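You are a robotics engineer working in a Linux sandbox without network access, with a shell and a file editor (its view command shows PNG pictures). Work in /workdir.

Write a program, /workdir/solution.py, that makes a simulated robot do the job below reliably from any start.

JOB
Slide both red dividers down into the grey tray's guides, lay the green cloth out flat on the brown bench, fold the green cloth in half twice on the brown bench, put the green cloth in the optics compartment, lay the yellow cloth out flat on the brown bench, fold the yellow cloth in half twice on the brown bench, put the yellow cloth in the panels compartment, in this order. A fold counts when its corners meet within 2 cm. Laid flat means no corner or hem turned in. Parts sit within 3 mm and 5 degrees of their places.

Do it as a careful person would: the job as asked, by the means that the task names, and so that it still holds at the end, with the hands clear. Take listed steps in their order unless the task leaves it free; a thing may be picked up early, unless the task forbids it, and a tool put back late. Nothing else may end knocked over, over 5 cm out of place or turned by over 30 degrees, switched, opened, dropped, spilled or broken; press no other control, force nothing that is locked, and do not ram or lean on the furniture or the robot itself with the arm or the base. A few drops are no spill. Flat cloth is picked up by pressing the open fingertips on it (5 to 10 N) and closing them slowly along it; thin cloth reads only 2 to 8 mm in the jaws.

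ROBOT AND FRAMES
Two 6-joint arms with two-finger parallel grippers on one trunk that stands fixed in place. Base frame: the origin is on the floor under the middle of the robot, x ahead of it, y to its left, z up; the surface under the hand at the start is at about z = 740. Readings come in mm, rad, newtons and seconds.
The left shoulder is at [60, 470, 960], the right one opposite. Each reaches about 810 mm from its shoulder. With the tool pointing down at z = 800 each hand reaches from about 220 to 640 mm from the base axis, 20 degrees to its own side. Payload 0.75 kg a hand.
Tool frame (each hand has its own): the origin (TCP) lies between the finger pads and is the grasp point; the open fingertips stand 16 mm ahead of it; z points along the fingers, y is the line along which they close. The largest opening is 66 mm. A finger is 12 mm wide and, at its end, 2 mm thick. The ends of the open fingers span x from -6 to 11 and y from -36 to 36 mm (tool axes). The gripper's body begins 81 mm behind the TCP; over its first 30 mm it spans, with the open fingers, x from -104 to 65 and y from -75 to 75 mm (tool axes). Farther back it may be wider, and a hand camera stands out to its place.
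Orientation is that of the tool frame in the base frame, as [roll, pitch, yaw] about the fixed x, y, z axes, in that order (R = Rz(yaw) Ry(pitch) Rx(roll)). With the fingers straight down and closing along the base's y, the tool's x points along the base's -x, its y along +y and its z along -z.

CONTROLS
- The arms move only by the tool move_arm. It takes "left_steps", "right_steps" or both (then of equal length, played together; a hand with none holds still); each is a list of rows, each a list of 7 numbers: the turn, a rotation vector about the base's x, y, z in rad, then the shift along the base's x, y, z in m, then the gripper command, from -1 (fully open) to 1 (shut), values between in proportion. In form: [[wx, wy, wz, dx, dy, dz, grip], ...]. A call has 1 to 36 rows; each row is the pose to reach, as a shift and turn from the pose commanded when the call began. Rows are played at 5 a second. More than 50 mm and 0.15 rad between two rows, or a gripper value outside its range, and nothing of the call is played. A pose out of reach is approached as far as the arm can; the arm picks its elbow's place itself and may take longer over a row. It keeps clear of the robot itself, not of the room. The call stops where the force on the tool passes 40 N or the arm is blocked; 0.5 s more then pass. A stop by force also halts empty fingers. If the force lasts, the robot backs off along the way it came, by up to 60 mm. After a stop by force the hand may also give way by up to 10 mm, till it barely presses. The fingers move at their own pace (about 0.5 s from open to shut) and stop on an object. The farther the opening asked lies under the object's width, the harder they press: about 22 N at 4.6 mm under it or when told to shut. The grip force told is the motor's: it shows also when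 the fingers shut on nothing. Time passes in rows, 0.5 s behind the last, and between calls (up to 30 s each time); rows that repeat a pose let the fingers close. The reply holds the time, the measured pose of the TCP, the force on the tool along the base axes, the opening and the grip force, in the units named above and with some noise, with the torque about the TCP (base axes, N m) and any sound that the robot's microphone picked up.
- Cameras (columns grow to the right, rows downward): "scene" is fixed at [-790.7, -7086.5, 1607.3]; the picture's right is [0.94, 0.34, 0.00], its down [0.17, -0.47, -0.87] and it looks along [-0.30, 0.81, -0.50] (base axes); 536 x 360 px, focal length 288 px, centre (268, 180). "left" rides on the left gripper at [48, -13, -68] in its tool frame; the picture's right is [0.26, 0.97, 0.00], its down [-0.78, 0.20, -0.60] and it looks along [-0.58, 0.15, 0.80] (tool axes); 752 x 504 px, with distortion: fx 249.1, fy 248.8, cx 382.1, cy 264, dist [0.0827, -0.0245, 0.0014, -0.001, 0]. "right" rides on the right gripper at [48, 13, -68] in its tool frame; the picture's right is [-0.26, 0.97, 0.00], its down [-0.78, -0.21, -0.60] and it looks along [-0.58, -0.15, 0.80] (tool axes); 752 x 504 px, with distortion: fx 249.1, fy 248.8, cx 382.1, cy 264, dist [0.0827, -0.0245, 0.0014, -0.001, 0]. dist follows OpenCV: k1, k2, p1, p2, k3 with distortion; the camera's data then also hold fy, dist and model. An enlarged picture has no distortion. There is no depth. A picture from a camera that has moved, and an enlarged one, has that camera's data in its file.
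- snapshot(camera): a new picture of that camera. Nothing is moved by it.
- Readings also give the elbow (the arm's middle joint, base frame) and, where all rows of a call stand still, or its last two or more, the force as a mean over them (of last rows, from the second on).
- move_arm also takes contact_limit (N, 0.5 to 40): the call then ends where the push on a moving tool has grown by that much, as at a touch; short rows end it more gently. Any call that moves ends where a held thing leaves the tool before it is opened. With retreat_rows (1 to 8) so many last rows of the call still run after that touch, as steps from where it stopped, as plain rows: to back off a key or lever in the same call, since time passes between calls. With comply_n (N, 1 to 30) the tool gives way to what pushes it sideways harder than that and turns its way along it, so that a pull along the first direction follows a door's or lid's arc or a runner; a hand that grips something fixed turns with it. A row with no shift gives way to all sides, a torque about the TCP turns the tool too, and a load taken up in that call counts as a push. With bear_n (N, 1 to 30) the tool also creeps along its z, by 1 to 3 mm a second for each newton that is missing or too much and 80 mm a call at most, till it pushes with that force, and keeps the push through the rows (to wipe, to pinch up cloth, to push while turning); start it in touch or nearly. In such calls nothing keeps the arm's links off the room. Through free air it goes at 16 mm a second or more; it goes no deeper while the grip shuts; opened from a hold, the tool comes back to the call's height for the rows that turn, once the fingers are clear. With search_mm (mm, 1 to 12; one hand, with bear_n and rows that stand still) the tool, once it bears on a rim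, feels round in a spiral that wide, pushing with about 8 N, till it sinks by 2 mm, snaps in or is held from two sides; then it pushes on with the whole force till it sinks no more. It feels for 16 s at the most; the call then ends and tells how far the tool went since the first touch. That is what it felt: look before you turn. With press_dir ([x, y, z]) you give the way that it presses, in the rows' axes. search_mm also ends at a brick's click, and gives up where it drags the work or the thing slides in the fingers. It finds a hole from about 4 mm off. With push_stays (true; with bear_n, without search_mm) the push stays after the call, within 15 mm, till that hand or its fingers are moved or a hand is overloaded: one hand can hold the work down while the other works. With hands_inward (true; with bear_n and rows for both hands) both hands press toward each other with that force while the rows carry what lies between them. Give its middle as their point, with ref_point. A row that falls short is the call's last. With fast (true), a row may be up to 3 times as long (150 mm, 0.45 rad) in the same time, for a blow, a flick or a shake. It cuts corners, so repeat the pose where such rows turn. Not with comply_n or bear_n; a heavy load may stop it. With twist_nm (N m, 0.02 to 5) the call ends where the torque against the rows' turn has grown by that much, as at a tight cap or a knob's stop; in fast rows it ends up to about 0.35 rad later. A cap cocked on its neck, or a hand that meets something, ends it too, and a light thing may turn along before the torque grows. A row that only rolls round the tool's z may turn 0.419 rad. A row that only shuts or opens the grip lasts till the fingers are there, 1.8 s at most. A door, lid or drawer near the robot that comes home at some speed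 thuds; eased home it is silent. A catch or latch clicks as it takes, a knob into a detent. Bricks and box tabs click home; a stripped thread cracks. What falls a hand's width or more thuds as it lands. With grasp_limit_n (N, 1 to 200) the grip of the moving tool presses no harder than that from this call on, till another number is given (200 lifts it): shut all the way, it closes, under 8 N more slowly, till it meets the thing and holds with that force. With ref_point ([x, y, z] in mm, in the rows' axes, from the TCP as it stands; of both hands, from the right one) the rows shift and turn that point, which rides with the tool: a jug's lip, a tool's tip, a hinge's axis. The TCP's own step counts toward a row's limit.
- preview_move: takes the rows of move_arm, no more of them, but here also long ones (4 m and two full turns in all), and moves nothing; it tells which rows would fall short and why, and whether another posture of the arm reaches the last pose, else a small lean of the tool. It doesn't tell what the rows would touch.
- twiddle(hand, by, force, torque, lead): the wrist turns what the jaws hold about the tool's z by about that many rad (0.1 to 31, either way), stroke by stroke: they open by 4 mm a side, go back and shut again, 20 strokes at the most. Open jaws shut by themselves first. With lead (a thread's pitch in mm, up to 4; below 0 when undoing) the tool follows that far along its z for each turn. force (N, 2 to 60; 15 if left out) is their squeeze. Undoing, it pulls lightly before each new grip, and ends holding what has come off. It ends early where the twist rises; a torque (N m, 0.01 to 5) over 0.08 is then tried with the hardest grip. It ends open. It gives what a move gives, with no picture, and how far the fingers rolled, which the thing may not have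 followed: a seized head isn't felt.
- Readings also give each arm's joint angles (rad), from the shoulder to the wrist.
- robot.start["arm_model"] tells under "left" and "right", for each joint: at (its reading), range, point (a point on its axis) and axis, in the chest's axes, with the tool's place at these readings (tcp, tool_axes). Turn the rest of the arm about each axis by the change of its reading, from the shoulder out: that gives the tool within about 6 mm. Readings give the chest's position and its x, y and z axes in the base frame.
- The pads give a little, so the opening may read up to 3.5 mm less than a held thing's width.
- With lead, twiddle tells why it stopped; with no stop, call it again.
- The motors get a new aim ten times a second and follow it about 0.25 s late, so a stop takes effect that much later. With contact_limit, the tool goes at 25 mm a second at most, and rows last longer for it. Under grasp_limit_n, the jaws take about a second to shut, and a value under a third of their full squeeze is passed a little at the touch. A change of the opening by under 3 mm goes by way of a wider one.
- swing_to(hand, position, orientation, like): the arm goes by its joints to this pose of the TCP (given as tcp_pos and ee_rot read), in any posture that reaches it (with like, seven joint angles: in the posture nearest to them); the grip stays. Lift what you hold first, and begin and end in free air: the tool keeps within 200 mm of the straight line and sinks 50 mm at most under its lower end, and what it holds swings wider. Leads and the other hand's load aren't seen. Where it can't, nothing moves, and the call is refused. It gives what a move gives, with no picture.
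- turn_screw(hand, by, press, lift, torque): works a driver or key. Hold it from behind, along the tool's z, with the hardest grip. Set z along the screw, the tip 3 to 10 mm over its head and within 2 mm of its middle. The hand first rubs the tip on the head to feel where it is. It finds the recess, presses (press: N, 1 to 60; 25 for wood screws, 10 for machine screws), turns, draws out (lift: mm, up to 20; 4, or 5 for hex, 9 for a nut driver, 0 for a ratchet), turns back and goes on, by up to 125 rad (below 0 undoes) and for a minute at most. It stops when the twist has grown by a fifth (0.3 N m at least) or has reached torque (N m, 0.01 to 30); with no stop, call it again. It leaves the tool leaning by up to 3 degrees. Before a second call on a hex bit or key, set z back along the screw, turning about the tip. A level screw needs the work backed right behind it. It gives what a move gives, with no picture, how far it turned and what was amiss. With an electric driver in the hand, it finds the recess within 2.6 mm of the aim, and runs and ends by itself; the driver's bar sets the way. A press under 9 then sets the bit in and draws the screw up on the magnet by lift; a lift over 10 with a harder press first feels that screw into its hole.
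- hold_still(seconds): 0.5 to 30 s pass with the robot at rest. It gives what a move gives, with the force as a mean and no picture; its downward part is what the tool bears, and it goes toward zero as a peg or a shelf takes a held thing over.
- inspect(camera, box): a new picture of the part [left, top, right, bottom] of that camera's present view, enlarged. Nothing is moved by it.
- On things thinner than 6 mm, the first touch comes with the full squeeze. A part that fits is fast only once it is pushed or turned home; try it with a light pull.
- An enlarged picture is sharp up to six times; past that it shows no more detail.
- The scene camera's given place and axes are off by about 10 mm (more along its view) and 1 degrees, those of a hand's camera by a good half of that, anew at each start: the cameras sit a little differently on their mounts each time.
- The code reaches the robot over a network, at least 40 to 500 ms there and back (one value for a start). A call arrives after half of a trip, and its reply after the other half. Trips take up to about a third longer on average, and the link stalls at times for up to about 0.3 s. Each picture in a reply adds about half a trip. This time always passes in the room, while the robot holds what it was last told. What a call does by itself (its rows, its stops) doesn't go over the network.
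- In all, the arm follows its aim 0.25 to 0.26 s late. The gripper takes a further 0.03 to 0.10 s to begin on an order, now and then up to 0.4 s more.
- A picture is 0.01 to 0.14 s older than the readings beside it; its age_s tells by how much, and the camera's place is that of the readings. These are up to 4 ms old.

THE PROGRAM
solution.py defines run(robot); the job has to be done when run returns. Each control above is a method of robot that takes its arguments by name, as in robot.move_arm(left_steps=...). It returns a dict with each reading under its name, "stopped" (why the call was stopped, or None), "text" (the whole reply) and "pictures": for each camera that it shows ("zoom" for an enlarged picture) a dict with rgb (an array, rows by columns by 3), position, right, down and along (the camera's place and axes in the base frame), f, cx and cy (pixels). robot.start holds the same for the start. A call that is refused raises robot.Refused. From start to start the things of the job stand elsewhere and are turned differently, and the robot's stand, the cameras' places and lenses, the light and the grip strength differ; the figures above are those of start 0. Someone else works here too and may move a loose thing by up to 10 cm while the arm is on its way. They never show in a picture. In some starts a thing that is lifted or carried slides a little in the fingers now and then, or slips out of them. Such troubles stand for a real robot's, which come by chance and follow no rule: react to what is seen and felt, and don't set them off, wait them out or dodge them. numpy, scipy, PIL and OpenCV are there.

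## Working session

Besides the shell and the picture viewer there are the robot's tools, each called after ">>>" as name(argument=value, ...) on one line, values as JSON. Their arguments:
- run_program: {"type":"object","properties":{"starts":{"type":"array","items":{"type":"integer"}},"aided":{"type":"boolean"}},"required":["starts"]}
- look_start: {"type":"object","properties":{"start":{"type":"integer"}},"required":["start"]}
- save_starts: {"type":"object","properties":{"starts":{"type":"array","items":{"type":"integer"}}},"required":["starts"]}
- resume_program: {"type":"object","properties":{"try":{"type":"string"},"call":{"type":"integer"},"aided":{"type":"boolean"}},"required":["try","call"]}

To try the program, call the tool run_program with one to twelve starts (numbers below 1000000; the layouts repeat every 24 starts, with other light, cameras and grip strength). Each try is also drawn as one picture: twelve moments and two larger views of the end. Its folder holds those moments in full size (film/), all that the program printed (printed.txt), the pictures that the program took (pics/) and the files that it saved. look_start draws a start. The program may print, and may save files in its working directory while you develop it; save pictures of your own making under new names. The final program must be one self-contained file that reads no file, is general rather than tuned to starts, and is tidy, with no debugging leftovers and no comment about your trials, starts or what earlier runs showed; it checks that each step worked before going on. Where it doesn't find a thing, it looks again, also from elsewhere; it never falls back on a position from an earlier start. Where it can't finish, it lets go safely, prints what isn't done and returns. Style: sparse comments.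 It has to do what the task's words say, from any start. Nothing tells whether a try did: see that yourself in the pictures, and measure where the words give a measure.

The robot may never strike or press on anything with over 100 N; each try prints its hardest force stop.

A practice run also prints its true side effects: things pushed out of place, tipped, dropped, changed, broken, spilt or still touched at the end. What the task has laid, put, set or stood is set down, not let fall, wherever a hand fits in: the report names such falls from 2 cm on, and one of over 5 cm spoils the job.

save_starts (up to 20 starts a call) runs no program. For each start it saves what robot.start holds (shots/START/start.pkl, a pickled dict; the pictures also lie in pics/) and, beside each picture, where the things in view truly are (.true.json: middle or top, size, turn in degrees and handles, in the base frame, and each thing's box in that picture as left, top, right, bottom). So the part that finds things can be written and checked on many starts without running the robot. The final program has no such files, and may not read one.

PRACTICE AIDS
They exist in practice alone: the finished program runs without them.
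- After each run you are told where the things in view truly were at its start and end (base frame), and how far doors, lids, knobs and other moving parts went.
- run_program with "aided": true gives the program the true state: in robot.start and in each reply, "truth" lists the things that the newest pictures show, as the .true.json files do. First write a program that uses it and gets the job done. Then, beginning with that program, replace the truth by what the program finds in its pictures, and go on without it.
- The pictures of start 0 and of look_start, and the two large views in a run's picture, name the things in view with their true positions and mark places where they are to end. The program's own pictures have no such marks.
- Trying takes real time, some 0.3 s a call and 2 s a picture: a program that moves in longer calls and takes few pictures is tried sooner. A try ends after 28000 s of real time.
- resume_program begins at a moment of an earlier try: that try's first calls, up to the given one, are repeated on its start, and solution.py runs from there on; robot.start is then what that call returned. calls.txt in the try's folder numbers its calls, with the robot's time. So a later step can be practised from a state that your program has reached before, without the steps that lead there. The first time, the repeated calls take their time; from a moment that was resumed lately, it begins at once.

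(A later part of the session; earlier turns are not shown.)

>>> run_program(starts=[72,74,75,77,79,81,83,85,86,88,90,94], aided=false)

```text
start 72: the program ran to its end; ended at 2171 s after 1049 calls; force stops 0; side effects: none; picture: runs/107_start72/film.png
truly, at the start (base frame, mm): divider middle [439.0, 32.0, 762.0], turned -54.0 degrees; divider middle [332.0, -16.0, 762.0], turned 86.0 degrees; green cloth middle [423.0, 390.0, 760.0], its own corners [[413.0, 370.0, 741.0], [377.0, 331.0, 744.0], [416.0, 279.0, 756.0], [491.0, 452.0, 741.0]], 30% lying open; brown bench top [635.0, 50.0, 740.0], turned -90.0 degrees; optics compartment top [415.0, -260.0, 744.0], turned -90.0 degrees; yellow cloth middle [626.0, 289.0, 758.0], its own corners [[574.0, 375.0, 743.0], [599.0, 297.0, 741.0], [616.0, 205.0, 741.0], [611.0, 346.0, 760.0]], 22% lying open; panels compartment top [639.0, -260.0, 744.0], turned -90.0 degrees; cloth tray middle [527.0, -260.0, 757.0], turned -90.0 degrees
truly, at the end (base frame, mm): divider middle [503.0, -260.0, 766.0], turned -90.0 degrees; divider middle [545.0, -260.0, 766.0], turned 90.0 degrees; green cloth middle [415.0, -249.0, 749.0], its own corners [[370.0, -172.0, 751.0], [360.0, -181.0, 750.0], [359.0, -176.0, 745.0], [365.0, -194.0, 763.0]], 25% lying open; brown bench top [635.0, 50.0, 740.0], turned -90.0 degrees; optics compartment top [412.0, -259.0, 744.0], turned -90.0 degrees; yellow cloth middle [489.0, 4.0, 750.0], its own corners [[387.0, -68.0, 741.0], [424.0, 27.0, 741.0], [537.0, 148.0, 748.0], [455.0, -64.0, 767.0]], 30% lying open; panels compartment top [636.0, -261.0, 744.0], turned -90.0 degrees; cloth tray middle [524.0, -260.0, 757.0], turned -90.0 degrees
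Not done: the yellow cloth into PANELS (out of time).

start 74: the program ran to its end; ended at 2279 s after 1124 calls; force stops 0; side effects: none; picture: runs/107_start74/film.png
truly, at the start (base frame, mm): divider middle [332.0, 27.0, 762.0], turned -128.0 degrees; divider middle [565.0, 40.0, 762.0], turned 172.0 degrees; green cloth middle [329.0, 439.0, 757.0], its own corners [[324.0, 431.0, 740.0], [302.0, 369.0, 769.0], [338.0, 326.0, 742.0], [394.0, 522.0, 742.0]], 29% lying open; brown bench top [585.0, 100.0, 740.0], turned -90.0 degrees; optics compartment top [365.0, -210.0, 744.0], turned -90.0 degrees; yellow cloth middle [524.0, 314.0, 759.0], its own corners [[449.0, 371.0, 745.0], [516.0, 328.0, 740.0], [550.0, 214.0, 741.0], [478.0, 325.0, 759.0]], 24% lying open; panels compartment top [589.0, -210.0, 744.0], turned -90.0 degrees; cloth tray middle [477.0, -210.0, 757.0], turned -90.0 degrees
truly, at the end (base frame, mm): divider middle [498.0, -210.0, 766.0], turned -90.0 degrees; divider middle [456.0, -209.0, 766.0], turned 90.0 degrees; green cloth middle [361.0, -196.0, 748.0], its own corners [[308.0, -135.0, 752.0], [315.0, -126.0, 753.0], [305.0, -127.0, 755.0], [303.0, -129.0, 754.0]], 27% lying open; brown bench top [585.0, 100.0, 740.0], turned -90.0 degrees; optics compartment top [365.0, -210.0, 744.0], turned -90.0 degrees; yellow cloth middle [409.0, -21.0, 753.0], its own corners [[340.0, 14.0, 741.0], [359.0, -76.0, 764.0], [332.0, -67.0, 741.0], [335.0, 46.0, 753.0]], 29% lying open; panels compartment top [589.0, -210.0, 744.0], turned -90.0 degrees; cloth tray middle [477.0, -210.0, 757.0], turned -90.0 degrees
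Not done: the yellow cloth into PANELS (out of time).

start 75: the program ran to its end; ended at 937 s after 381 calls; force stops 0; side effects: none; picture: runs/107_start75/film.png
truly, at the start (base frame, mm): divider middle [328.0, -45.0, 762.0], turned 97.0 degrees; divider middle [509.0, -60.0, 762.0], turned -122.0 degrees; green cloth middle [331.0, 352.0, 758.0], its own corners [[328.0, 333.0, 740.0], [302.0, 270.0, 762.0], [346.0, 247.0, 746.0], [390.0, 421.0, 741.0]], 29% lying open; brown bench top [585.0, 0.0, 740.0], turned -90.0 degrees; optics compartment top [365.0, -310.0, 744.0], turned -90.0 degrees; yellow cloth middle [601.0, 262.0, 758.0], its own corners [[512.0, 333.0, 741.0], [565.0, 268.0, 741.0], [595.0, 176.0, 741.0], [687.0, 203.0, 745.0]], 23% lying open; panels compartment top [589.0, -310.0, 744.0], turned -90.0 degrees; cloth tray middle [477.0, -310.0, 757.0], turned -90.0 degrees
truly, at the end (base frame, mm): divider middle [497.0, -310.0, 766.0], turned 90.0 degrees; divider middle [455.0, -310.0, 766.0], turned -90.0 degrees; green cloth middle [378.0, -302.0, 749.0], its own corners [[327.0, -234.0, 750.0], [326.0, -230.0, 748.0], [324.0, -229.0, 745.0], [323.0, -244.0, 748.0]], 25% lying open; brown bench top [585.0, 0.0, 740.0], turned -90.0 degrees; optics compartment top [364.0, -310.0, 744.0], turned -90.0 degrees; yellow cloth middle [589.0, -308.0, 749.0], its own corners [[545.0, -235.0, 750.0], [536.0, -232.0, 746.0], [535.0, -232.0, 745.0], [550.0, -244.0, 754.0]], 25% lying open; panels compartment top [588.0, -310.0, 744.0], turned -90.0 degrees; cloth tray middle [476.0, -310.0, 757.0], turned -90.0 degrees

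start 77: the program ran to its end; ended at 1954 s after 866 calls; force stops 0; side effects: none; picture: runs/107_start77/film.png
truly, at the start (base frame, mm): divider middle [350.0, -12.0, 762.0], turned 100.0 degrees; divider middle [544.0, 9.0, 762.0], turned -57.0 degrees; green cloth middle [362.0, 260.0, 754.0], its own corners [[398.0, 247.0, 741.0], [339.0, 186.0, 745.0], [367.0, 155.0, 776.0], [389.0, 316.0, 741.0]], 25% lying open; brown bench top [635.0, -50.0, 740.0], turned -90.0 degrees; optics compartment top [415.0, -360.0, 744.0], turned -90.0 degrees; yellow cloth middle [605.0, 224.0, 762.0], its own corners [[532.0, 294.0, 741.0], [577.0, 220.0, 741.0], [592.0, 141.0, 741.0], [662.0, 143.0, 745.0]], 21% lying open; panels compartment top [639.0, -360.0, 744.0], turned -90.0 degrees; cloth tray middle [527.0, -360.0, 757.0], turned -90.0 degrees
truly, at the end (base frame, mm): divider middle [546.0, -359.0, 766.0], turned 90.0 degrees; divider middle [504.0, -359.0, 766.0], turned -90.0 degrees; green cloth middle [421.0, -345.0, 749.0], its own corners [[367.0, -270.0, 753.0], [365.0, -274.0, 745.0], [377.0, -288.0, 757.0], [381.0, -272.0, 762.0]], 26% lying open; brown bench top [635.0, -50.0, 740.0], turned -90.0 degrees; optics compartment top [413.0, -360.0, 744.0], turned -90.0 degrees; yellow cloth middle [623.0, -357.0, 748.0], its own corners [[576.0, -293.0, 759.0], [571.0, -281.0, 745.0], [576.0, -282.0, 750.0], [585.0, -287.0, 761.0]], 27% lying open; panels compartment top [637.0, -360.0, 744.0], turned -90.0 degrees; cloth tray middle [525.0, -360.0, 757.0], turned -90.0 degrees

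start 79: the program ran to its end; ended at 1663 s after 759 calls; force stops 0; side effects: none; picture: runs/107_start79/film.png
truly, at the start (base frame, mm): divider middle [621.0, -181.0, 762.0], turned 29.0 degrees; divider middle [371.0, -127.0, 762.0], turned -99.0 degrees; green cloth middle [310.0, 220.0, 757.0], its own corners [[352.0, 203.0, 741.0], [297.0, 141.0, 742.0], [313.0, 198.0, 781.0], [330.0, 326.0, 741.0]], 27% lying open; optics compartment top [365.0, -410.0, 744.0], turned -90.0 degrees; yellow cloth middle [580.0, 140.0, 757.0], its own corners [[529.0, 209.0, 741.0], [558.0, 135.0, 741.0], [578.0, 41.0, 741.0], [516.0, 148.0, 741.0]], 22% lying open; cloth tray middle [477.0, -410.0, 757.0], turned -90.0 degrees
truly, at the end (base frame, mm): divider middle [457.0, -410.0, 766.0], turned 90.0 degrees; divider middle [499.0, -411.0, 766.0], turned -90.0 degrees; green cloth middle [370.0, -416.0, 750.0], its own corners [[312.0, -360.0, 751.0], [316.0, -357.0, 750.0], [301.0, -356.0, 754.0], [299.0, -358.0, 750.0]], 24% lying open; brown bench top [585.0, -100.0, 740.0], turned -90.0 degrees; optics compartment top [365.0, -410.0, 744.0], turned -90.0 degrees; yellow cloth middle [591.0, -414.0, 749.0], its own corners [[535.0, -352.0, 751.0], [541.0, -345.0, 752.0], [539.0, -343.0, 746.0], [538.0, -346.0, 745.0]], 24% lying open; panels compartment top [589.0, -410.0, 744.0], turned -90.0 degrees; cloth tray middle [477.0, -410.0, 757.0], turned -90.0 degrees

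start 81: the program ran to its end; ended at 865 s after 402 calls; force stops 0; side effects: none; picture: runs/107_start81/film.png
truly, at the start (base frame, mm): divider middle [384.0, -64.0, 762.0], turned 53.0 degrees; divider middle [601.0, -64.0, 762.0], turned 173.0 degrees; green cloth middle [398.0, 294.0, 758.0], its own corners [[382.0, 288.0, 740.0], [333.0, 218.0, 749.0], [372.0, 262.0, 766.0], [457.0, 340.0, 741.0]], 29% lying open; brown bench top [635.0, -50.0, 740.0], turned -90.0 degrees; optics compartment top [415.0, -360.0, 744.0], turned -90.0 degrees; yellow cloth middle [590.0, 246.0, 762.0], its own corners [[560.0, 348.0, 741.0], [558.0, 278.0, 741.0], [522.0, 173.0, 741.0], [632.0, 224.0, 775.0]], 21% lying open; panels compartment top [639.0, -360.0, 744.0], turned -90.0 degrees; cloth tray middle [527.0, -360.0, 757.0], turned -90.0 degrees
truly, at the end (base frame, mm): divider middle [548.0, -360.0, 766.0], turned 90.0 degrees; divider middle [506.0, -359.0, 766.0], turned -90.0 degrees; green cloth middle [417.0, -364.0, 749.0], its own corners [[348.0, -317.0, 754.0], [346.0, -309.0, 746.0], [348.0, -310.0, 746.0], [346.0, -313.0, 747.0]], 24% lying open; brown bench top [635.0, -50.0, 740.0], turned -90.0 degrees; optics compartment top [415.0, -360.0, 744.0], turned -90.0 degrees; yellow cloth middle [643.0, -357.0, 748.0], its own corners [[597.0, -284.0, 746.0], [600.0, -281.0, 752.0], [601.0, -283.0, 753.0], [590.0, -282.0, 745.0]], 26% lying open; panels compartment top [639.0, -360.0, 744.0], turned -90.0 degrees; cloth tray middle [527.0, -360.0, 757.0], turned -90.0 degrees

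start 83: the program ran to its end; ended at 2285 s after 1037 calls; force stops 0; side effects: none; picture: runs/107_start83/film.png
truly, at the start (base frame, mm): divider middle [370.0, -266.0, 762.0], turned -118.0 degrees; green cloth middle [351.0, 70.0, 761.0], its own corners [[354.0, 56.0, 740.0], [320.0, -5.0, 748.0], [335.0, 46.0, 783.0], [411.0, 144.0, 741.0]], 28% lying open; optics compartment top [365.0, -510.0, 744.0], turned -90.0 degrees; yellow cloth middle [540.0, 29.0, 761.0], its own corners [[493.0, 125.0, 741.0], [527.0, 43.0, 741.0], [550.0, -64.0, 741.0], [548.0, -40.0, 782.0]], 19% lying open
truly, at the end (base frame, mm): divider middle [497.0, -509.0, 766.0], turned -90.0 degrees; divider middle [455.0, -510.0, 766.0], turned 90.0 degrees; green cloth middle [366.0, -509.0, 748.0], its own corners [[306.0, -444.0, 752.0], [306.0, -443.0, 751.0], [304.0, -442.0, 747.0], [308.0, -455.0, 753.0]], 26% lying open; brown bench top [585.0, -200.0, 740.0], turned -90.0 degrees; optics compartment top [364.0, -510.0, 744.0], turned -90.0 degrees; yellow cloth middle [598.0, -509.0, 749.0], its own corners [[552.0, -425.0, 745.0], [552.0, -427.0, 750.0], [561.0, -429.0, 749.0], [550.0, -457.0, 752.0]], 26% lying open; panels compartment top [588.0, -510.0, 744.0], turned -90.0 degrees; cloth tray middle [476.0, -510.0, 757.0], turned -90.0 degrees

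start 85: the program ran to its end; ended at 2319 s after 1180 calls; force stops 0; side effects: none; picture: runs/107_start85/film.png
truly, at the start (base frame, mm): divider middle [390.0, -28.0, 762.0], turned -103.0 degrees; divider middle [582.0, 58.0, 762.0], turned 81.0 degrees; green cloth middle [356.0, 279.0, 758.0], its own corners [[377.0, 273.0, 740.0], [302.0, 215.0, 759.0], [350.0, 175.0, 748.0], [419.0, 347.0, 741.0]], 28% lying open; brown bench top [585.0, 0.0, 740.0], turned -90.0 degrees; optics compartment top [365.0, -310.0, 744.0], turned -90.0 degrees; yellow cloth middle [592.0, 219.0, 761.0], its own corners [[523.0, 301.0, 741.0], [553.0, 221.0, 741.0], [555.0, 143.0, 742.0], [694.0, 165.0, 744.0]], 26% lying open; panels compartment top [589.0, -310.0, 744.0], turned -90.0 degrees; cloth tray middle [477.0, -310.0, 757.0], turned -90.0 degrees
truly, at the end (base frame, mm): divider middle [497.0, -309.0, 766.0], turned -90.0 degrees; divider middle [454.0, -309.0, 766.0], turned 90.0 degrees; green cloth middle [362.0, -308.0, 748.0], its own corners [[299.0, -245.0, 747.0], [301.0, -245.0, 748.0], [303.0, -252.0, 754.0], [297.0, -247.0, 745.0]], 25% lying open; brown bench top [585.0, 0.0, 740.0], turned -90.0 degrees; optics compartment top [364.0, -310.0, 744.0], turned -90.0 degrees; yellow cloth middle [585.0, -312.0, 747.0], its own corners [[538.0, -245.0, 759.0], [532.0, -239.0, 750.0], [534.0, -241.0, 750.0], [536.0, -240.0, 749.0]], 26% lying open; panels compartment top [588.0, -310.0, 744.0], turned -90.0 degrees; cloth tray middle [476.0, -310.0, 757.0], turned -90.0 degrees

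start 86: the program ran to its end; ended at 889 s after 396 calls; force stops 0; side effects: none; picture: runs/107_start86/film.png
truly, at the start (base frame, mm): divider middle [445.0, -54.0, 762.0], turned -76.0 degrees; divider middle [642.0, -131.0, 762.0], turned 73.0 degrees; green cloth middle [373.0, 224.0, 754.0], its own corners [[409.0, 198.0, 741.0], [348.0, 148.0, 742.0], [424.0, 120.0, 765.0], [417.0, 314.0, 741.0]], 34% lying open; brown bench top [635.0, -50.0, 740.0], turned -90.0 degrees; optics compartment top [415.0, -360.0, 744.0], turned -90.0 degrees; yellow cloth middle [626.0, 204.0, 760.0], its own corners [[596.0, 305.0, 741.0], [623.0, 204.0, 740.0], [641.0, 85.0, 741.0], [628.0, 229.0, 799.0]], 24% lying open; panels compartment top [639.0, -360.0, 744.0], turned -90.0 degrees; cloth tray middle [527.0, -360.0, 757.0], turned -90.0 degrees
truly, at the end (base frame, mm): divider middle [546.0, -361.0, 766.0], turned -90.0 degrees; divider middle [504.0, -361.0, 766.0], turned 90.0 degrees; green cloth middle [432.0, -365.0, 748.0], its own corners [[382.0, -301.0, 749.0], [382.0, -294.0, 747.0], [375.0, -296.0, 748.0], [372.0, -298.0, 748.0]], 25% lying open; brown bench top [635.0, -50.0, 740.0], turned -90.0 degrees; optics compartment top [413.0, -360.0, 744.0], turned -90.0 degrees; yellow cloth middle [648.0, -376.0, 749.0], its own corners [[604.0, -301.0, 748.0], [599.0, -304.0, 749.0], [600.0, -303.0, 747.0], [593.0, -314.0, 752.0]], 25% lying open; panels compartment top [637.0, -361.0, 744.0], turned -90.0 degrees; cloth tray middle [525.0, -361.0, 757.0], turned -90.0 degrees

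start 88: the program ran to its end; ended at 1334 s after 656 calls; force stops 0; side effects: none; picture: runs/107_start88/film.png
truly, at the start (base frame, mm): divider middle [413.0, -40.0, 762.0], turned 82.0 degrees; divider middle [647.0, 96.0, 762.0], turned 143.0 degrees; green cloth middle [377.0, 423.0, 758.0], its own corners [[397.0, 409.0, 741.0], [362.0, 348.0, 743.0], [385.0, 440.0, 793.0], [414.0, 539.0, 742.0]], 27% lying open; brown bench top [635.0, 50.0, 740.0], turned -90.0 degrees; yellow cloth middle [595.0, 260.0, 755.0], its own corners [[640.0, 383.0, 741.0], [594.0, 283.0, 741.0], [565.0, 178.0, 741.0], [554.0, 314.0, 758.0]], 32% lying open; panels compartment top [639.0, -260.0, 744.0], turned -90.0 degrees; cloth tray middle [527.0, -260.0, 757.0], turned -90.0 degrees
truly, at the end (base frame, mm): divider middle [547.0, -259.0, 766.0], turned 90.0 degrees; divider middle [505.0, -259.0, 766.0], turned 90.0 degrees; green cloth middle [417.0, -254.0, 747.0], its own corners [[355.0, -194.0, 749.0], [361.0, -189.0, 746.0], [360.0, -189.0, 746.0], [356.0, -189.0, 748.0]], 26% lying open; brown bench top [635.0, 50.0, 740.0], turned -90.0 degrees; optics compartment top [414.0, -260.0, 744.0], turned -90.0 degrees; yellow cloth middle [643.0, -254.0, 748.0], its own corners [[600.0, -185.0, 753.0], [606.0, -177.0, 749.0], [599.0, -180.0, 751.0], [597.0, -181.0, 751.0]], 26% lying open; panels compartment top [638.0, -260.0, 744.0], turned -90.0 degrees; cloth tray middle [526.0, -260.0, 757.0], turned -90.0 degrees

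start 90: the program ran to its end; ended at 1509 s after 752 calls; force stops 0; side effects: none; picture: runs/107_start90/film.png
truly, at the start (base frame, mm): divider middle [517.0, 47.0, 762.0], turned -106.0 degrees; divider middle [351.0, -4.0, 762.0], turned -56.0 degrees; green cloth middle [346.0, 385.0, 759.0], its own corners [[353.0, 362.0, 741.0], [316.0, 300.0, 764.0], [329.0, 363.0, 778.0], [398.0, 452.0, 741.0]], 27% lying open; brown bench top [585.0, 0.0, 740.0], turned -90.0 degrees; optics compartment top [365.0, -310.0, 744.0], turned -90.0 degrees; yellow cloth middle [567.0, 258.0, 757.0], its own corners [[524.0, 367.0, 742.0], [534.0, 273.0, 741.0], [510.0, 179.0, 741.0], [611.0, 247.0, 741.0]], 24% lying open; panels compartment top [589.0, -310.0, 744.0], turned -90.0 degrees; cloth tray middle [477.0, -310.0, 757.0], turned -90.0 degrees
truly, at the end (base frame, mm): divider middle [453.0, -310.0, 766.0], turned -90.0 degrees; divider middle [495.0, -311.0, 766.0], turned -90.0 degrees; green cloth middle [362.0, -314.0, 750.0], its own corners [[293.0, -271.0, 751.0], [291.0, -255.0, 745.0], [298.0, -253.0, 746.0], [291.0, -267.0, 748.0]], 25% lying open; brown bench top [585.0, 0.0, 740.0], turned -90.0 degrees; optics compartment top [362.0, -310.0, 744.0], turned -90.0 degrees; yellow cloth middle [585.0, -315.0, 749.0], its own corners [[533.0, -252.0, 756.0], [533.0, -236.0, 745.0], [534.0, -235.0, 745.0], [534.0, -254.0, 749.0]], 25% lying open; panels compartment top [586.0, -311.0, 744.0], turned -90.0 degrees; cloth tray middle [474.0, -310.0, 757.0], turned -90.0 degrees

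start 94: the program ran to its end; ended at 1567 s after 704 calls; force stops 0; side effects: none; picture: runs/107_start94/film.png
truly, at the start (base frame, mm): divider middle [522.0, -41.0, 762.0], turned 173.0 degrees; divider middle [458.0, 74.0, 762.0], turned 49.0 degrees; green cloth middle [332.0, 355.0, 754.0], its own corners [[364.0, 330.0, 741.0], [305.0, 290.0, 762.0], [331.0, 238.0, 756.0], [384.0, 412.0, 741.0]], 31% lying open; brown bench top [585.0, 100.0, 740.0], turned -90.0 degrees; optics compartment top [365.0, -210.0, 744.0], turned -90.0 degrees; yellow cloth middle [559.0, 337.0, 762.0], its own corners [[507.0, 436.0, 741.0], [517.0, 352.0, 741.0], [558.0, 237.0, 741.0], [606.0, 256.0, 764.0]], 21% lying open; panels compartment top [589.0, -210.0, 744.0], turned -90.0 degrees; cloth tray middle [477.0, -210.0, 757.0], turned -90.0 degrees
truly, at the end (base frame, mm): divider middle [496.0, -210.0, 766.0], turned 90.0 degrees; divider middle [454.0, -210.0, 766.0], turned 90.0 degrees; green cloth middle [370.0, -208.0, 749.0], its own corners [[308.0, -151.0, 752.0], [311.0, -142.0, 745.0], [314.0, -141.0, 745.0], [312.0, -148.0, 754.0]], 24% lying open; brown bench top [585.0, 100.0, 740.0], turned -90.0 degrees; optics compartment top [363.0, -211.0, 744.0], turned -90.0 degrees; yellow cloth middle [587.0, -202.0, 749.0], its own corners [[538.0, -124.0, 752.0], [534.0, -126.0, 745.0], [555.0, -129.0, 753.0], [555.0, -127.0, 747.0]], 26% lying open; panels compartment top [587.0, -211.0, 744.0], turned -90.0 degrees; cloth tray middle [475.0, -211.0, 757.0], turned -90.0 degrees
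```

```bash
cd /workdir; ls runs | tail -15; cat dev/sum.sh; wc -l src/*.py
```

```text
106_start66
106_start67
106_start68
107_start72
107_start74
107_start75
107_start77
107_start79
107_start81
107_start83
107_start85
107_start86
107_start88
107_start90
107_start94
#!/bin/bash
cd /workdir; for r in runs/$1_*; do echo "== $r $(grep -c 'look green' $r/out.txt) $(grep -c 'look yellow' $r/out.txt) $(tail -n 1 $r/out.txt | cut -d']' -f1)"; grep -E "${2:-RES|FAIL|CRASH|Error|Failure}" $r/out.txt | sed -e 's/np.float64(\([^)]*\))/\1/g' -e 's/ r[0-9]*\]/]/' -e 's/, /,/g' | cut -c1-${3:-150}; done
   145 src/p0_base.py
   312 src/p1_arm.py
   237 src/p2_view.py
   137 src/p3_survey.py
   146 src/p4_cell.py
   139 src/p5_dividers.py
   290 src/p6_insert.py
   142 src/p7_sheet.py
   292 src/p8_hands.py
   284 src/p9_cloth.py
   158 src/pa_fold.py
    59 src/pb_run.py
  2341 total
```

```bash
cd /workdir; cat src/pa_fold.py src/pb_run.py
```

```text
TIME_LIMIT, MOST_MISSES = 3600, 8
# How far the hands take the cloth from its edge, and how far the doubled end then stands out of the hand.
RIDGE_INSET, END_DEPTH, PACK_INSET, END_OVERHANG = 14.0, 26.0, 15.0, 17.0
STRIP_REACH = 542.0
# The least that the jaws read on two layers.
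DOUBLED_WIDTH = 1.75
# The doubled end's way down onto the other one: distance left, height, and the fingers' backward lean.
END_WAY = [(125, 108, 0.35), (80, 104, 0.5), (45, 84, 0.7), (18, 55, 0.7), (4, 30, 0.7), (0, 15, 0.7)]


def is_folded(sheet, folds, slack):
    """Whether the silhouette is that of the cloth folded once or twice, and the top layer reaches its open corners."""
    if abs(sheet.cover * 2 ** folds - 1) > 0.16:
        return False
    corners, sides, gaps = sheet.measures()
    excess = sides - CLOTH_SIDE / np.tile([2, folds], 2)
    most_excess, most_gaps = (([5.5, 12.5, 5.5, 12.5], [20, 13.5, 13.5, 20]), (11.5, [19, 13.5, 19, 19]))[folds - 1]
    flaws = np.r_[excess - most_excess, -excess - 17, gaps - most_gaps, abs(sides[1] - sides[3]) - 17,
                  np.ptp(norm(corners[:2] - corners[2:])) - 11 - 2 * folds, overshoot(sheet.outline, corners) - 12]
    trace("RES folded?", folds, I(excess), I(gaps), 'worst', flaws.argmax(), flaws.max(), 'recess', [I(sheet.recess(i)) for i in range(1, 4 - folds)], pairs_of(sheet.colour) if folds == 1 else layers_of(sheet.colour))  #dbg
    return flaws.max() < slack and max(map(sheet.recess, range(1, 4 - folds))) < 7 + 4.5 * folds + slack


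class ClothWork(Spreader):
    """Spreads, folds and stows one cloth."""

    def run(self, compartment):
        """Goes on by what each look shows; a fold that fails is begun again from the flat cloth."""
        folds = 0
        while self.cell.time < TIME_LIMIT:
            trace_step()  #dbg
            try:
                sheet = self.look((230, 190, 130)[folds])
                hopeful = self.missed < 2
                if hopeful and folds == 2 and is_folded(sheet, 2, self.leeway):
                    trace("RES F2", spread_of(self.colour))  #dbg
                    if self.cell.scene.tray.clearance(sheet.centre) > -40:
                        self.stow(sheet, compartment)
                    if self.lies_stowed(compartment):
                        if self.leeway:
                            print(f"Not done: a corner of the {self.colour} cloth stays turned in.")
                        return
                    folds = 0
                elif hopeful and folds and is_folded(sheet, 1, self.leeway):
                    trace("RES F1")  #dbg
                    folds = 2
                    self.second_fold(sheet)
                elif hopeful and self.lies_flat(sheet):
                    trace("RES flat", flat_of(self.colour))  #dbg
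                    folds, self.best, self.touches = 1, 0.0, []
                    self.tucks *= sheet.measures()[2].max() > 11
                    self.first_fold(sheet)
                else:
                    if folds: trace("RES undone", folds, spread_of(self.colour))  #dbg
                    folds = 0
                    self.spread(sheet)
                self.missed = 0
            except Failure:
                trace_failure()  #dbg
                self.missed += 1
                with suppress(Failure):
                    self.put_down()
                if self.missed >= MOST_MISSES:
                    raise
        raise Failure(f"the {self.colour} cloth doesn't come to lie as it should")

    def first_fold(self, sheet):
        """Lifts the cloth by the middles of its side hems, so that it hangs doubled, and draws it over the bench's edge."""
        cell, hands, (left, right) = self.cell, self.hands, self.cell.arms
        far_left, near_left, near_right, far_right = quadrangle(sheet.outline)
        along = unit(far_left + near_left - far_right - near_right)
        skew = (far_left + far_right - near_left - near_right) @ along / 8
        ends = {left: (far_left + near_left) / 2 + skew * across(along), right: (far_right + near_right) / 2 - skew * across(along)}
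        trace("skew", skew)  #dbg
        hands.take({arm: Grip(end - arm.side * RIDGE_INSET * along, across(along), 35, 3.5, facing=-arm.side * along)
                    for arm, end in ends.items()}, sheet, push=10, widenings=[0])
        trace_cloth(self, "took")  #dbg
        yaws = {arm: -arm.side * np.pi / 2 for arm in cell.arms}
        middle, span, turn = (left.tip + right.tip) / 2, norm(left.tip - right.tip), wrap(heading(along) - np.pi / 2)
        hands.move_pair([hands.pair_poses(raised(middle, 60), span, {arm: yaws[arm] + turn for arm in yaws}, turn),
                         hands.pair_poses(raised(middle, 135), span, yaws)], step=16, rest=2)
        trace_cloth(self, "hanging")  #dbg
        hands.check_hold(cell.arms)
        x = max(self.edge + 16, 275) + CLOTH_SIDE / 4
        y = left.shoulder[1] - np.sqrt(STRIP_REACH ** 2 - (x - 27 - left.shoulder[0]) ** 2) + CLOTH_SIDE / 2 - 9
        way = [(self.edge - 20, 135, -0.4), (self.edge - 15, 75, -0.5), (self.edge + 40, 45, -0.5), (self.edge + 85, 25, -0.35),
               (x + 30, 15, -0.4), (x + 50, 10, -0.4)]
        hands.move_pair(hands.pair_way(way, y, yaws), step=16, rest=1)
        trace_cloth(self, "laid")  #dbg
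        self.check_laid()
        self.where, self.marks = vec(x, (left.tip[1] + right.tip[1]) / 2), [(arm.tip[:2], 0.0) for arm in cell.arms]
        hands.release(cell.arms, vec(1, 0), 22, rise=0)

    def second_fold(self, sheet):
        """Lifts the doubled cloth's right end, drawing the rest after it, and lays it on the left end."""
        cell, hands, (arm, watcher) = self.cell, self.hands, self.cell.arms
        far_left, near_left, near_right, far_right = quadrangle(sheet.outline)
        end, other_end = (near + 52 * unit(far - near) for near, far in ((near_right, far_right), (near_left, far_left)))
        outward = unit(end - other_end)
        end = sheet.outline[norm(sheet.outline - end).argmin()]
        hands.take({arm: scoop(end, outward, END_DEPTH, facing=(1, 0), steps=(4.5, 1.8))}, sheet)
        trace_cloth(self, "took")  #dbg
        if arm.width < DOUBLED_WIDTH and not self.missed:
            hands.release([arm], outward, 12)
            raise Failure("the hand has taken one layer only")
        # The farther from the robot the cloth lies, the nearer to the right hand it has to end.
        draw = np.interp(end[0], [330, 360], [130, 150])
        start, (yaw, lean), shift = arm.tip[:2], yaw_and_lean(arm.pose[1]), (draw + 30) * outward
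        cell.move({arm: [hands.held_pose(arm, raised(start + far * outward, height), yaw, lean, 0.3)
                         for far, height in ((10, 50), (draw, 70), (draw, 115))],
                   watcher: [cell.viewpoint(watcher, raised(other_end + shift), height=330, back=330)]}, step=12, rest=1)
        trace_cloth(self, "drawn")  #dbg
        hands.check_hold([arm])
        view = cell.snap(watcher, ring(other_end + shift, 120))
        trace_image('hang', view.rgb[..., ::-1])  #dbg
        moved, misfit = sheet.motion_seen([view], other_end, 90, [10, 20, 0.1], shift)
        if misfit > 4:
            raise Failure("the lower half has moved")
        self.where = moved((far_left + near_left) / 2 + outward * CLOTH_SIDE / 4)
        self.marks = [(moved(far_left + outward * CLOTH_SIDE / 2), 0.0)]
        goal, way = moved(other_end + END_OVERHANG * outward), moved(other_end) - moved(other_end + outward)
        yaw += wrap(heading(way) - heading(-outward))
        path = [hands.held_pose(arm, raised(goal - far * way, height), yaw, -lean * way, 0.3) for far, height, lean in END_WAY]
        cell.move({arm: path}, step=14, rest=1)
        cell.settle({arm: path[-1]}, within=2, tries=1)
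        trace_cloth(self, "turned")  #dbg
        hands.release([arm], way, 25, 3)

    def stow(self, sheet, compartment):
        """Takes the folded cloth by its closed corner and draws it low over the tray's rim into the compartment."""
        cell, hands, arm = self.cell, self.hands, self.cell.right
        cell.look_into_tray()
        goal, axes = compartments(cell.scene.tray)[compartment], cell.scene.tray.R[:2, :2]
        _, open_corner, _, corner = quadrangle(sheet.outline)
        outward, diagonal = unit(corner - open_corner), heading(axes @ (np.sign(np.diag(axes)) * [1, -1]))
        hands.take({arm: Grip(corner - PACK_INSET * outward, across(outward), 42, 3.5)}, sheet)
        trace_cloth(self, "took")  #dbg
        # On the way to the far compartment the dividers hold one side of the cloth back, so that it trails askew.
        way, askew = direction(diagonal - 0.05 * compartment), direction(diagonal - 0.22 * compartment)
        yaw = yaw_and_lean(arm.pose[1])[0] + wrap(heading(way) - heading(outward))
        end = goal + askew * (CLOTH_SIDE / 4 * np.sqrt(2) - PACK_INSET)
        path = [(arm.tip[:2] + 30 * outward, 30, 0)] + [(end - far * way, height, lean) for far, height, lean in (
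            (250, 55, 0), (170, 60, 0), (75, 55, 0), (35, 32, 0.15), (0, 15, 0.25))]
        cell.move({arm: [hands.held_pose(arm, raised(xy, height), yaw, lean * way) for xy, height, lean in path]}, step=10, rest=1)
        trace_cloth(self, "laid")  #dbg
        self.where, self.marks = goal, [(end, 0.0)]
        hands.release([arm], way, 6, rise=0, opening=20)

    def lies_stowed(self, compartment):
        cell = self.cell
        goal = compartments(cell.scene.tray)[compartment]
        cell.park(cell.left)
        sheet = Sheet([cell.look_at_compartment(goal)], self.colour, cell.scene.tray, goal, reach=200, cell=1, height=7)
        trace_sheet(self, sheet)  #dbg
        trace("RES stow", spread_of(self.colour), I(sheet.centre - goal))  #dbg
        inside = np.abs((sheet.outline - goal) @ cell.scene.tray.R[:2, :2]) < COMPARTMENT_HALF + 14
        trace("RES stowed?", inside.all(), sheet.cover * 4, I(sheet.measures()[2]), I(sheet.recess(1)), layers_of(self.colour))  #dbg
        return inside.all() and abs(4 * sheet.cover - 1) < 0.2 and max(sheet.measures()[2][1], sheet.recess(1) - 6) < 18 + self.leeway
CLOTHS = (("green", "OPTICS"), ("yellow", "PANELS"))


def lettering(ink):
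    """A line of print, cut out and brought to a standard size and contrast."""
    left, top, width, height = cv2.boundingRect((ink > 0.5 * ink.max()).astype(np.uint8))
    line = cv2.resize(ink[top:top + height, left:left + width].astype(np.float32), (96, 20), interpolation=cv2.INTER_AREA)
    line = cv2.GaussianBlur(line, (0, 0), 1.2)
    return (line - line.mean()) / (line.std() + 1e-6)


def label_likeness(view, tray, middle, words):
    """How much the label on a compartment's floor looks like each of the words."""
    offsets = Plan((0, 0), COMPARTMENT_HALF[::-1] - 12, 0.5).xy[..., ::-1] @ tray.R[:2, :2].T
    pixels = view.project(raised(middle + offsets, TRAY_FLOOR - BENCH_Z)).astype(np.float32)
    floor = cv2.remap(view.rgb.mean(2).astype(np.float32), pixels[..., 0], pixels[..., 1], cv2.INTER_LINEAR)
    paper = cv2.morphologyEx(floor, cv2.MORPH_CLOSE, disc(8))
    labels = blobs(shrunk(paper > (np.median(paper) + np.percentile(paper, 98)) / 2, 3), 3000)
    if not labels:
        return np.zeros(len(words))
    seen = lettering((paper - floor) * labels[0])
    printed = [lettering(cv2.putText(np.zeros((100, 400), np.uint8), word, (10, 70), cv2.FONT_HERSHEY_SIMPLEX, 2, 255, 8))
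               for word in words]
    return vec(*(max((seen * line).mean(), (seen[::-1, ::-1] * line).mean()) for line in printed))


def read_labels(cell, words):
    """The index of each word's compartment."""
    for _ in range(3):
        near, far = (label_likeness(cell.look_at_compartment(middle), cell.scene.tray, middle, words)
                     for middle in compartments(cell.scene.tray))
        lead = near[0] + far[1] - near[1] - far[0]
        trace("labels", near, far)  #dbg
        if abs(lead) > 0.15:
            return (0, 1) if lead > 0 else (1, 0)
        cell.look_into_tray()
    raise Failure("the compartments' labels can't be read")


def run(robot):
    cell = Cell(robot)
    left_to_do = ["both dividers into their guides"] + [f"the {colour} cloth into {word}" for colour, word in CLOTHS]
    try:
        views = cell.survey()
        trace_start(robot, cell)  #dbg
        DividerWork(cell, views).run()
        left_to_do.pop(0)
        places = read_labels(cell, [word for _, word in CLOTHS])
        cell.let_go()
        first, second = (ClothWork(cell, colour, views) for colour, _ in CLOTHS)
        second.make_room(first.where)
        for work, place in zip((first, second), places):
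            work.run(place)
            left_to_do.pop(0)
    except (Failure, robot.Refused) as failure:
        trace_failure(failure)  #dbg
        print(f"Not done: {', '.join(left_to_do)} ({failure}).")
    with suppress(Failure, robot.Refused):
        cell.let_go()
```

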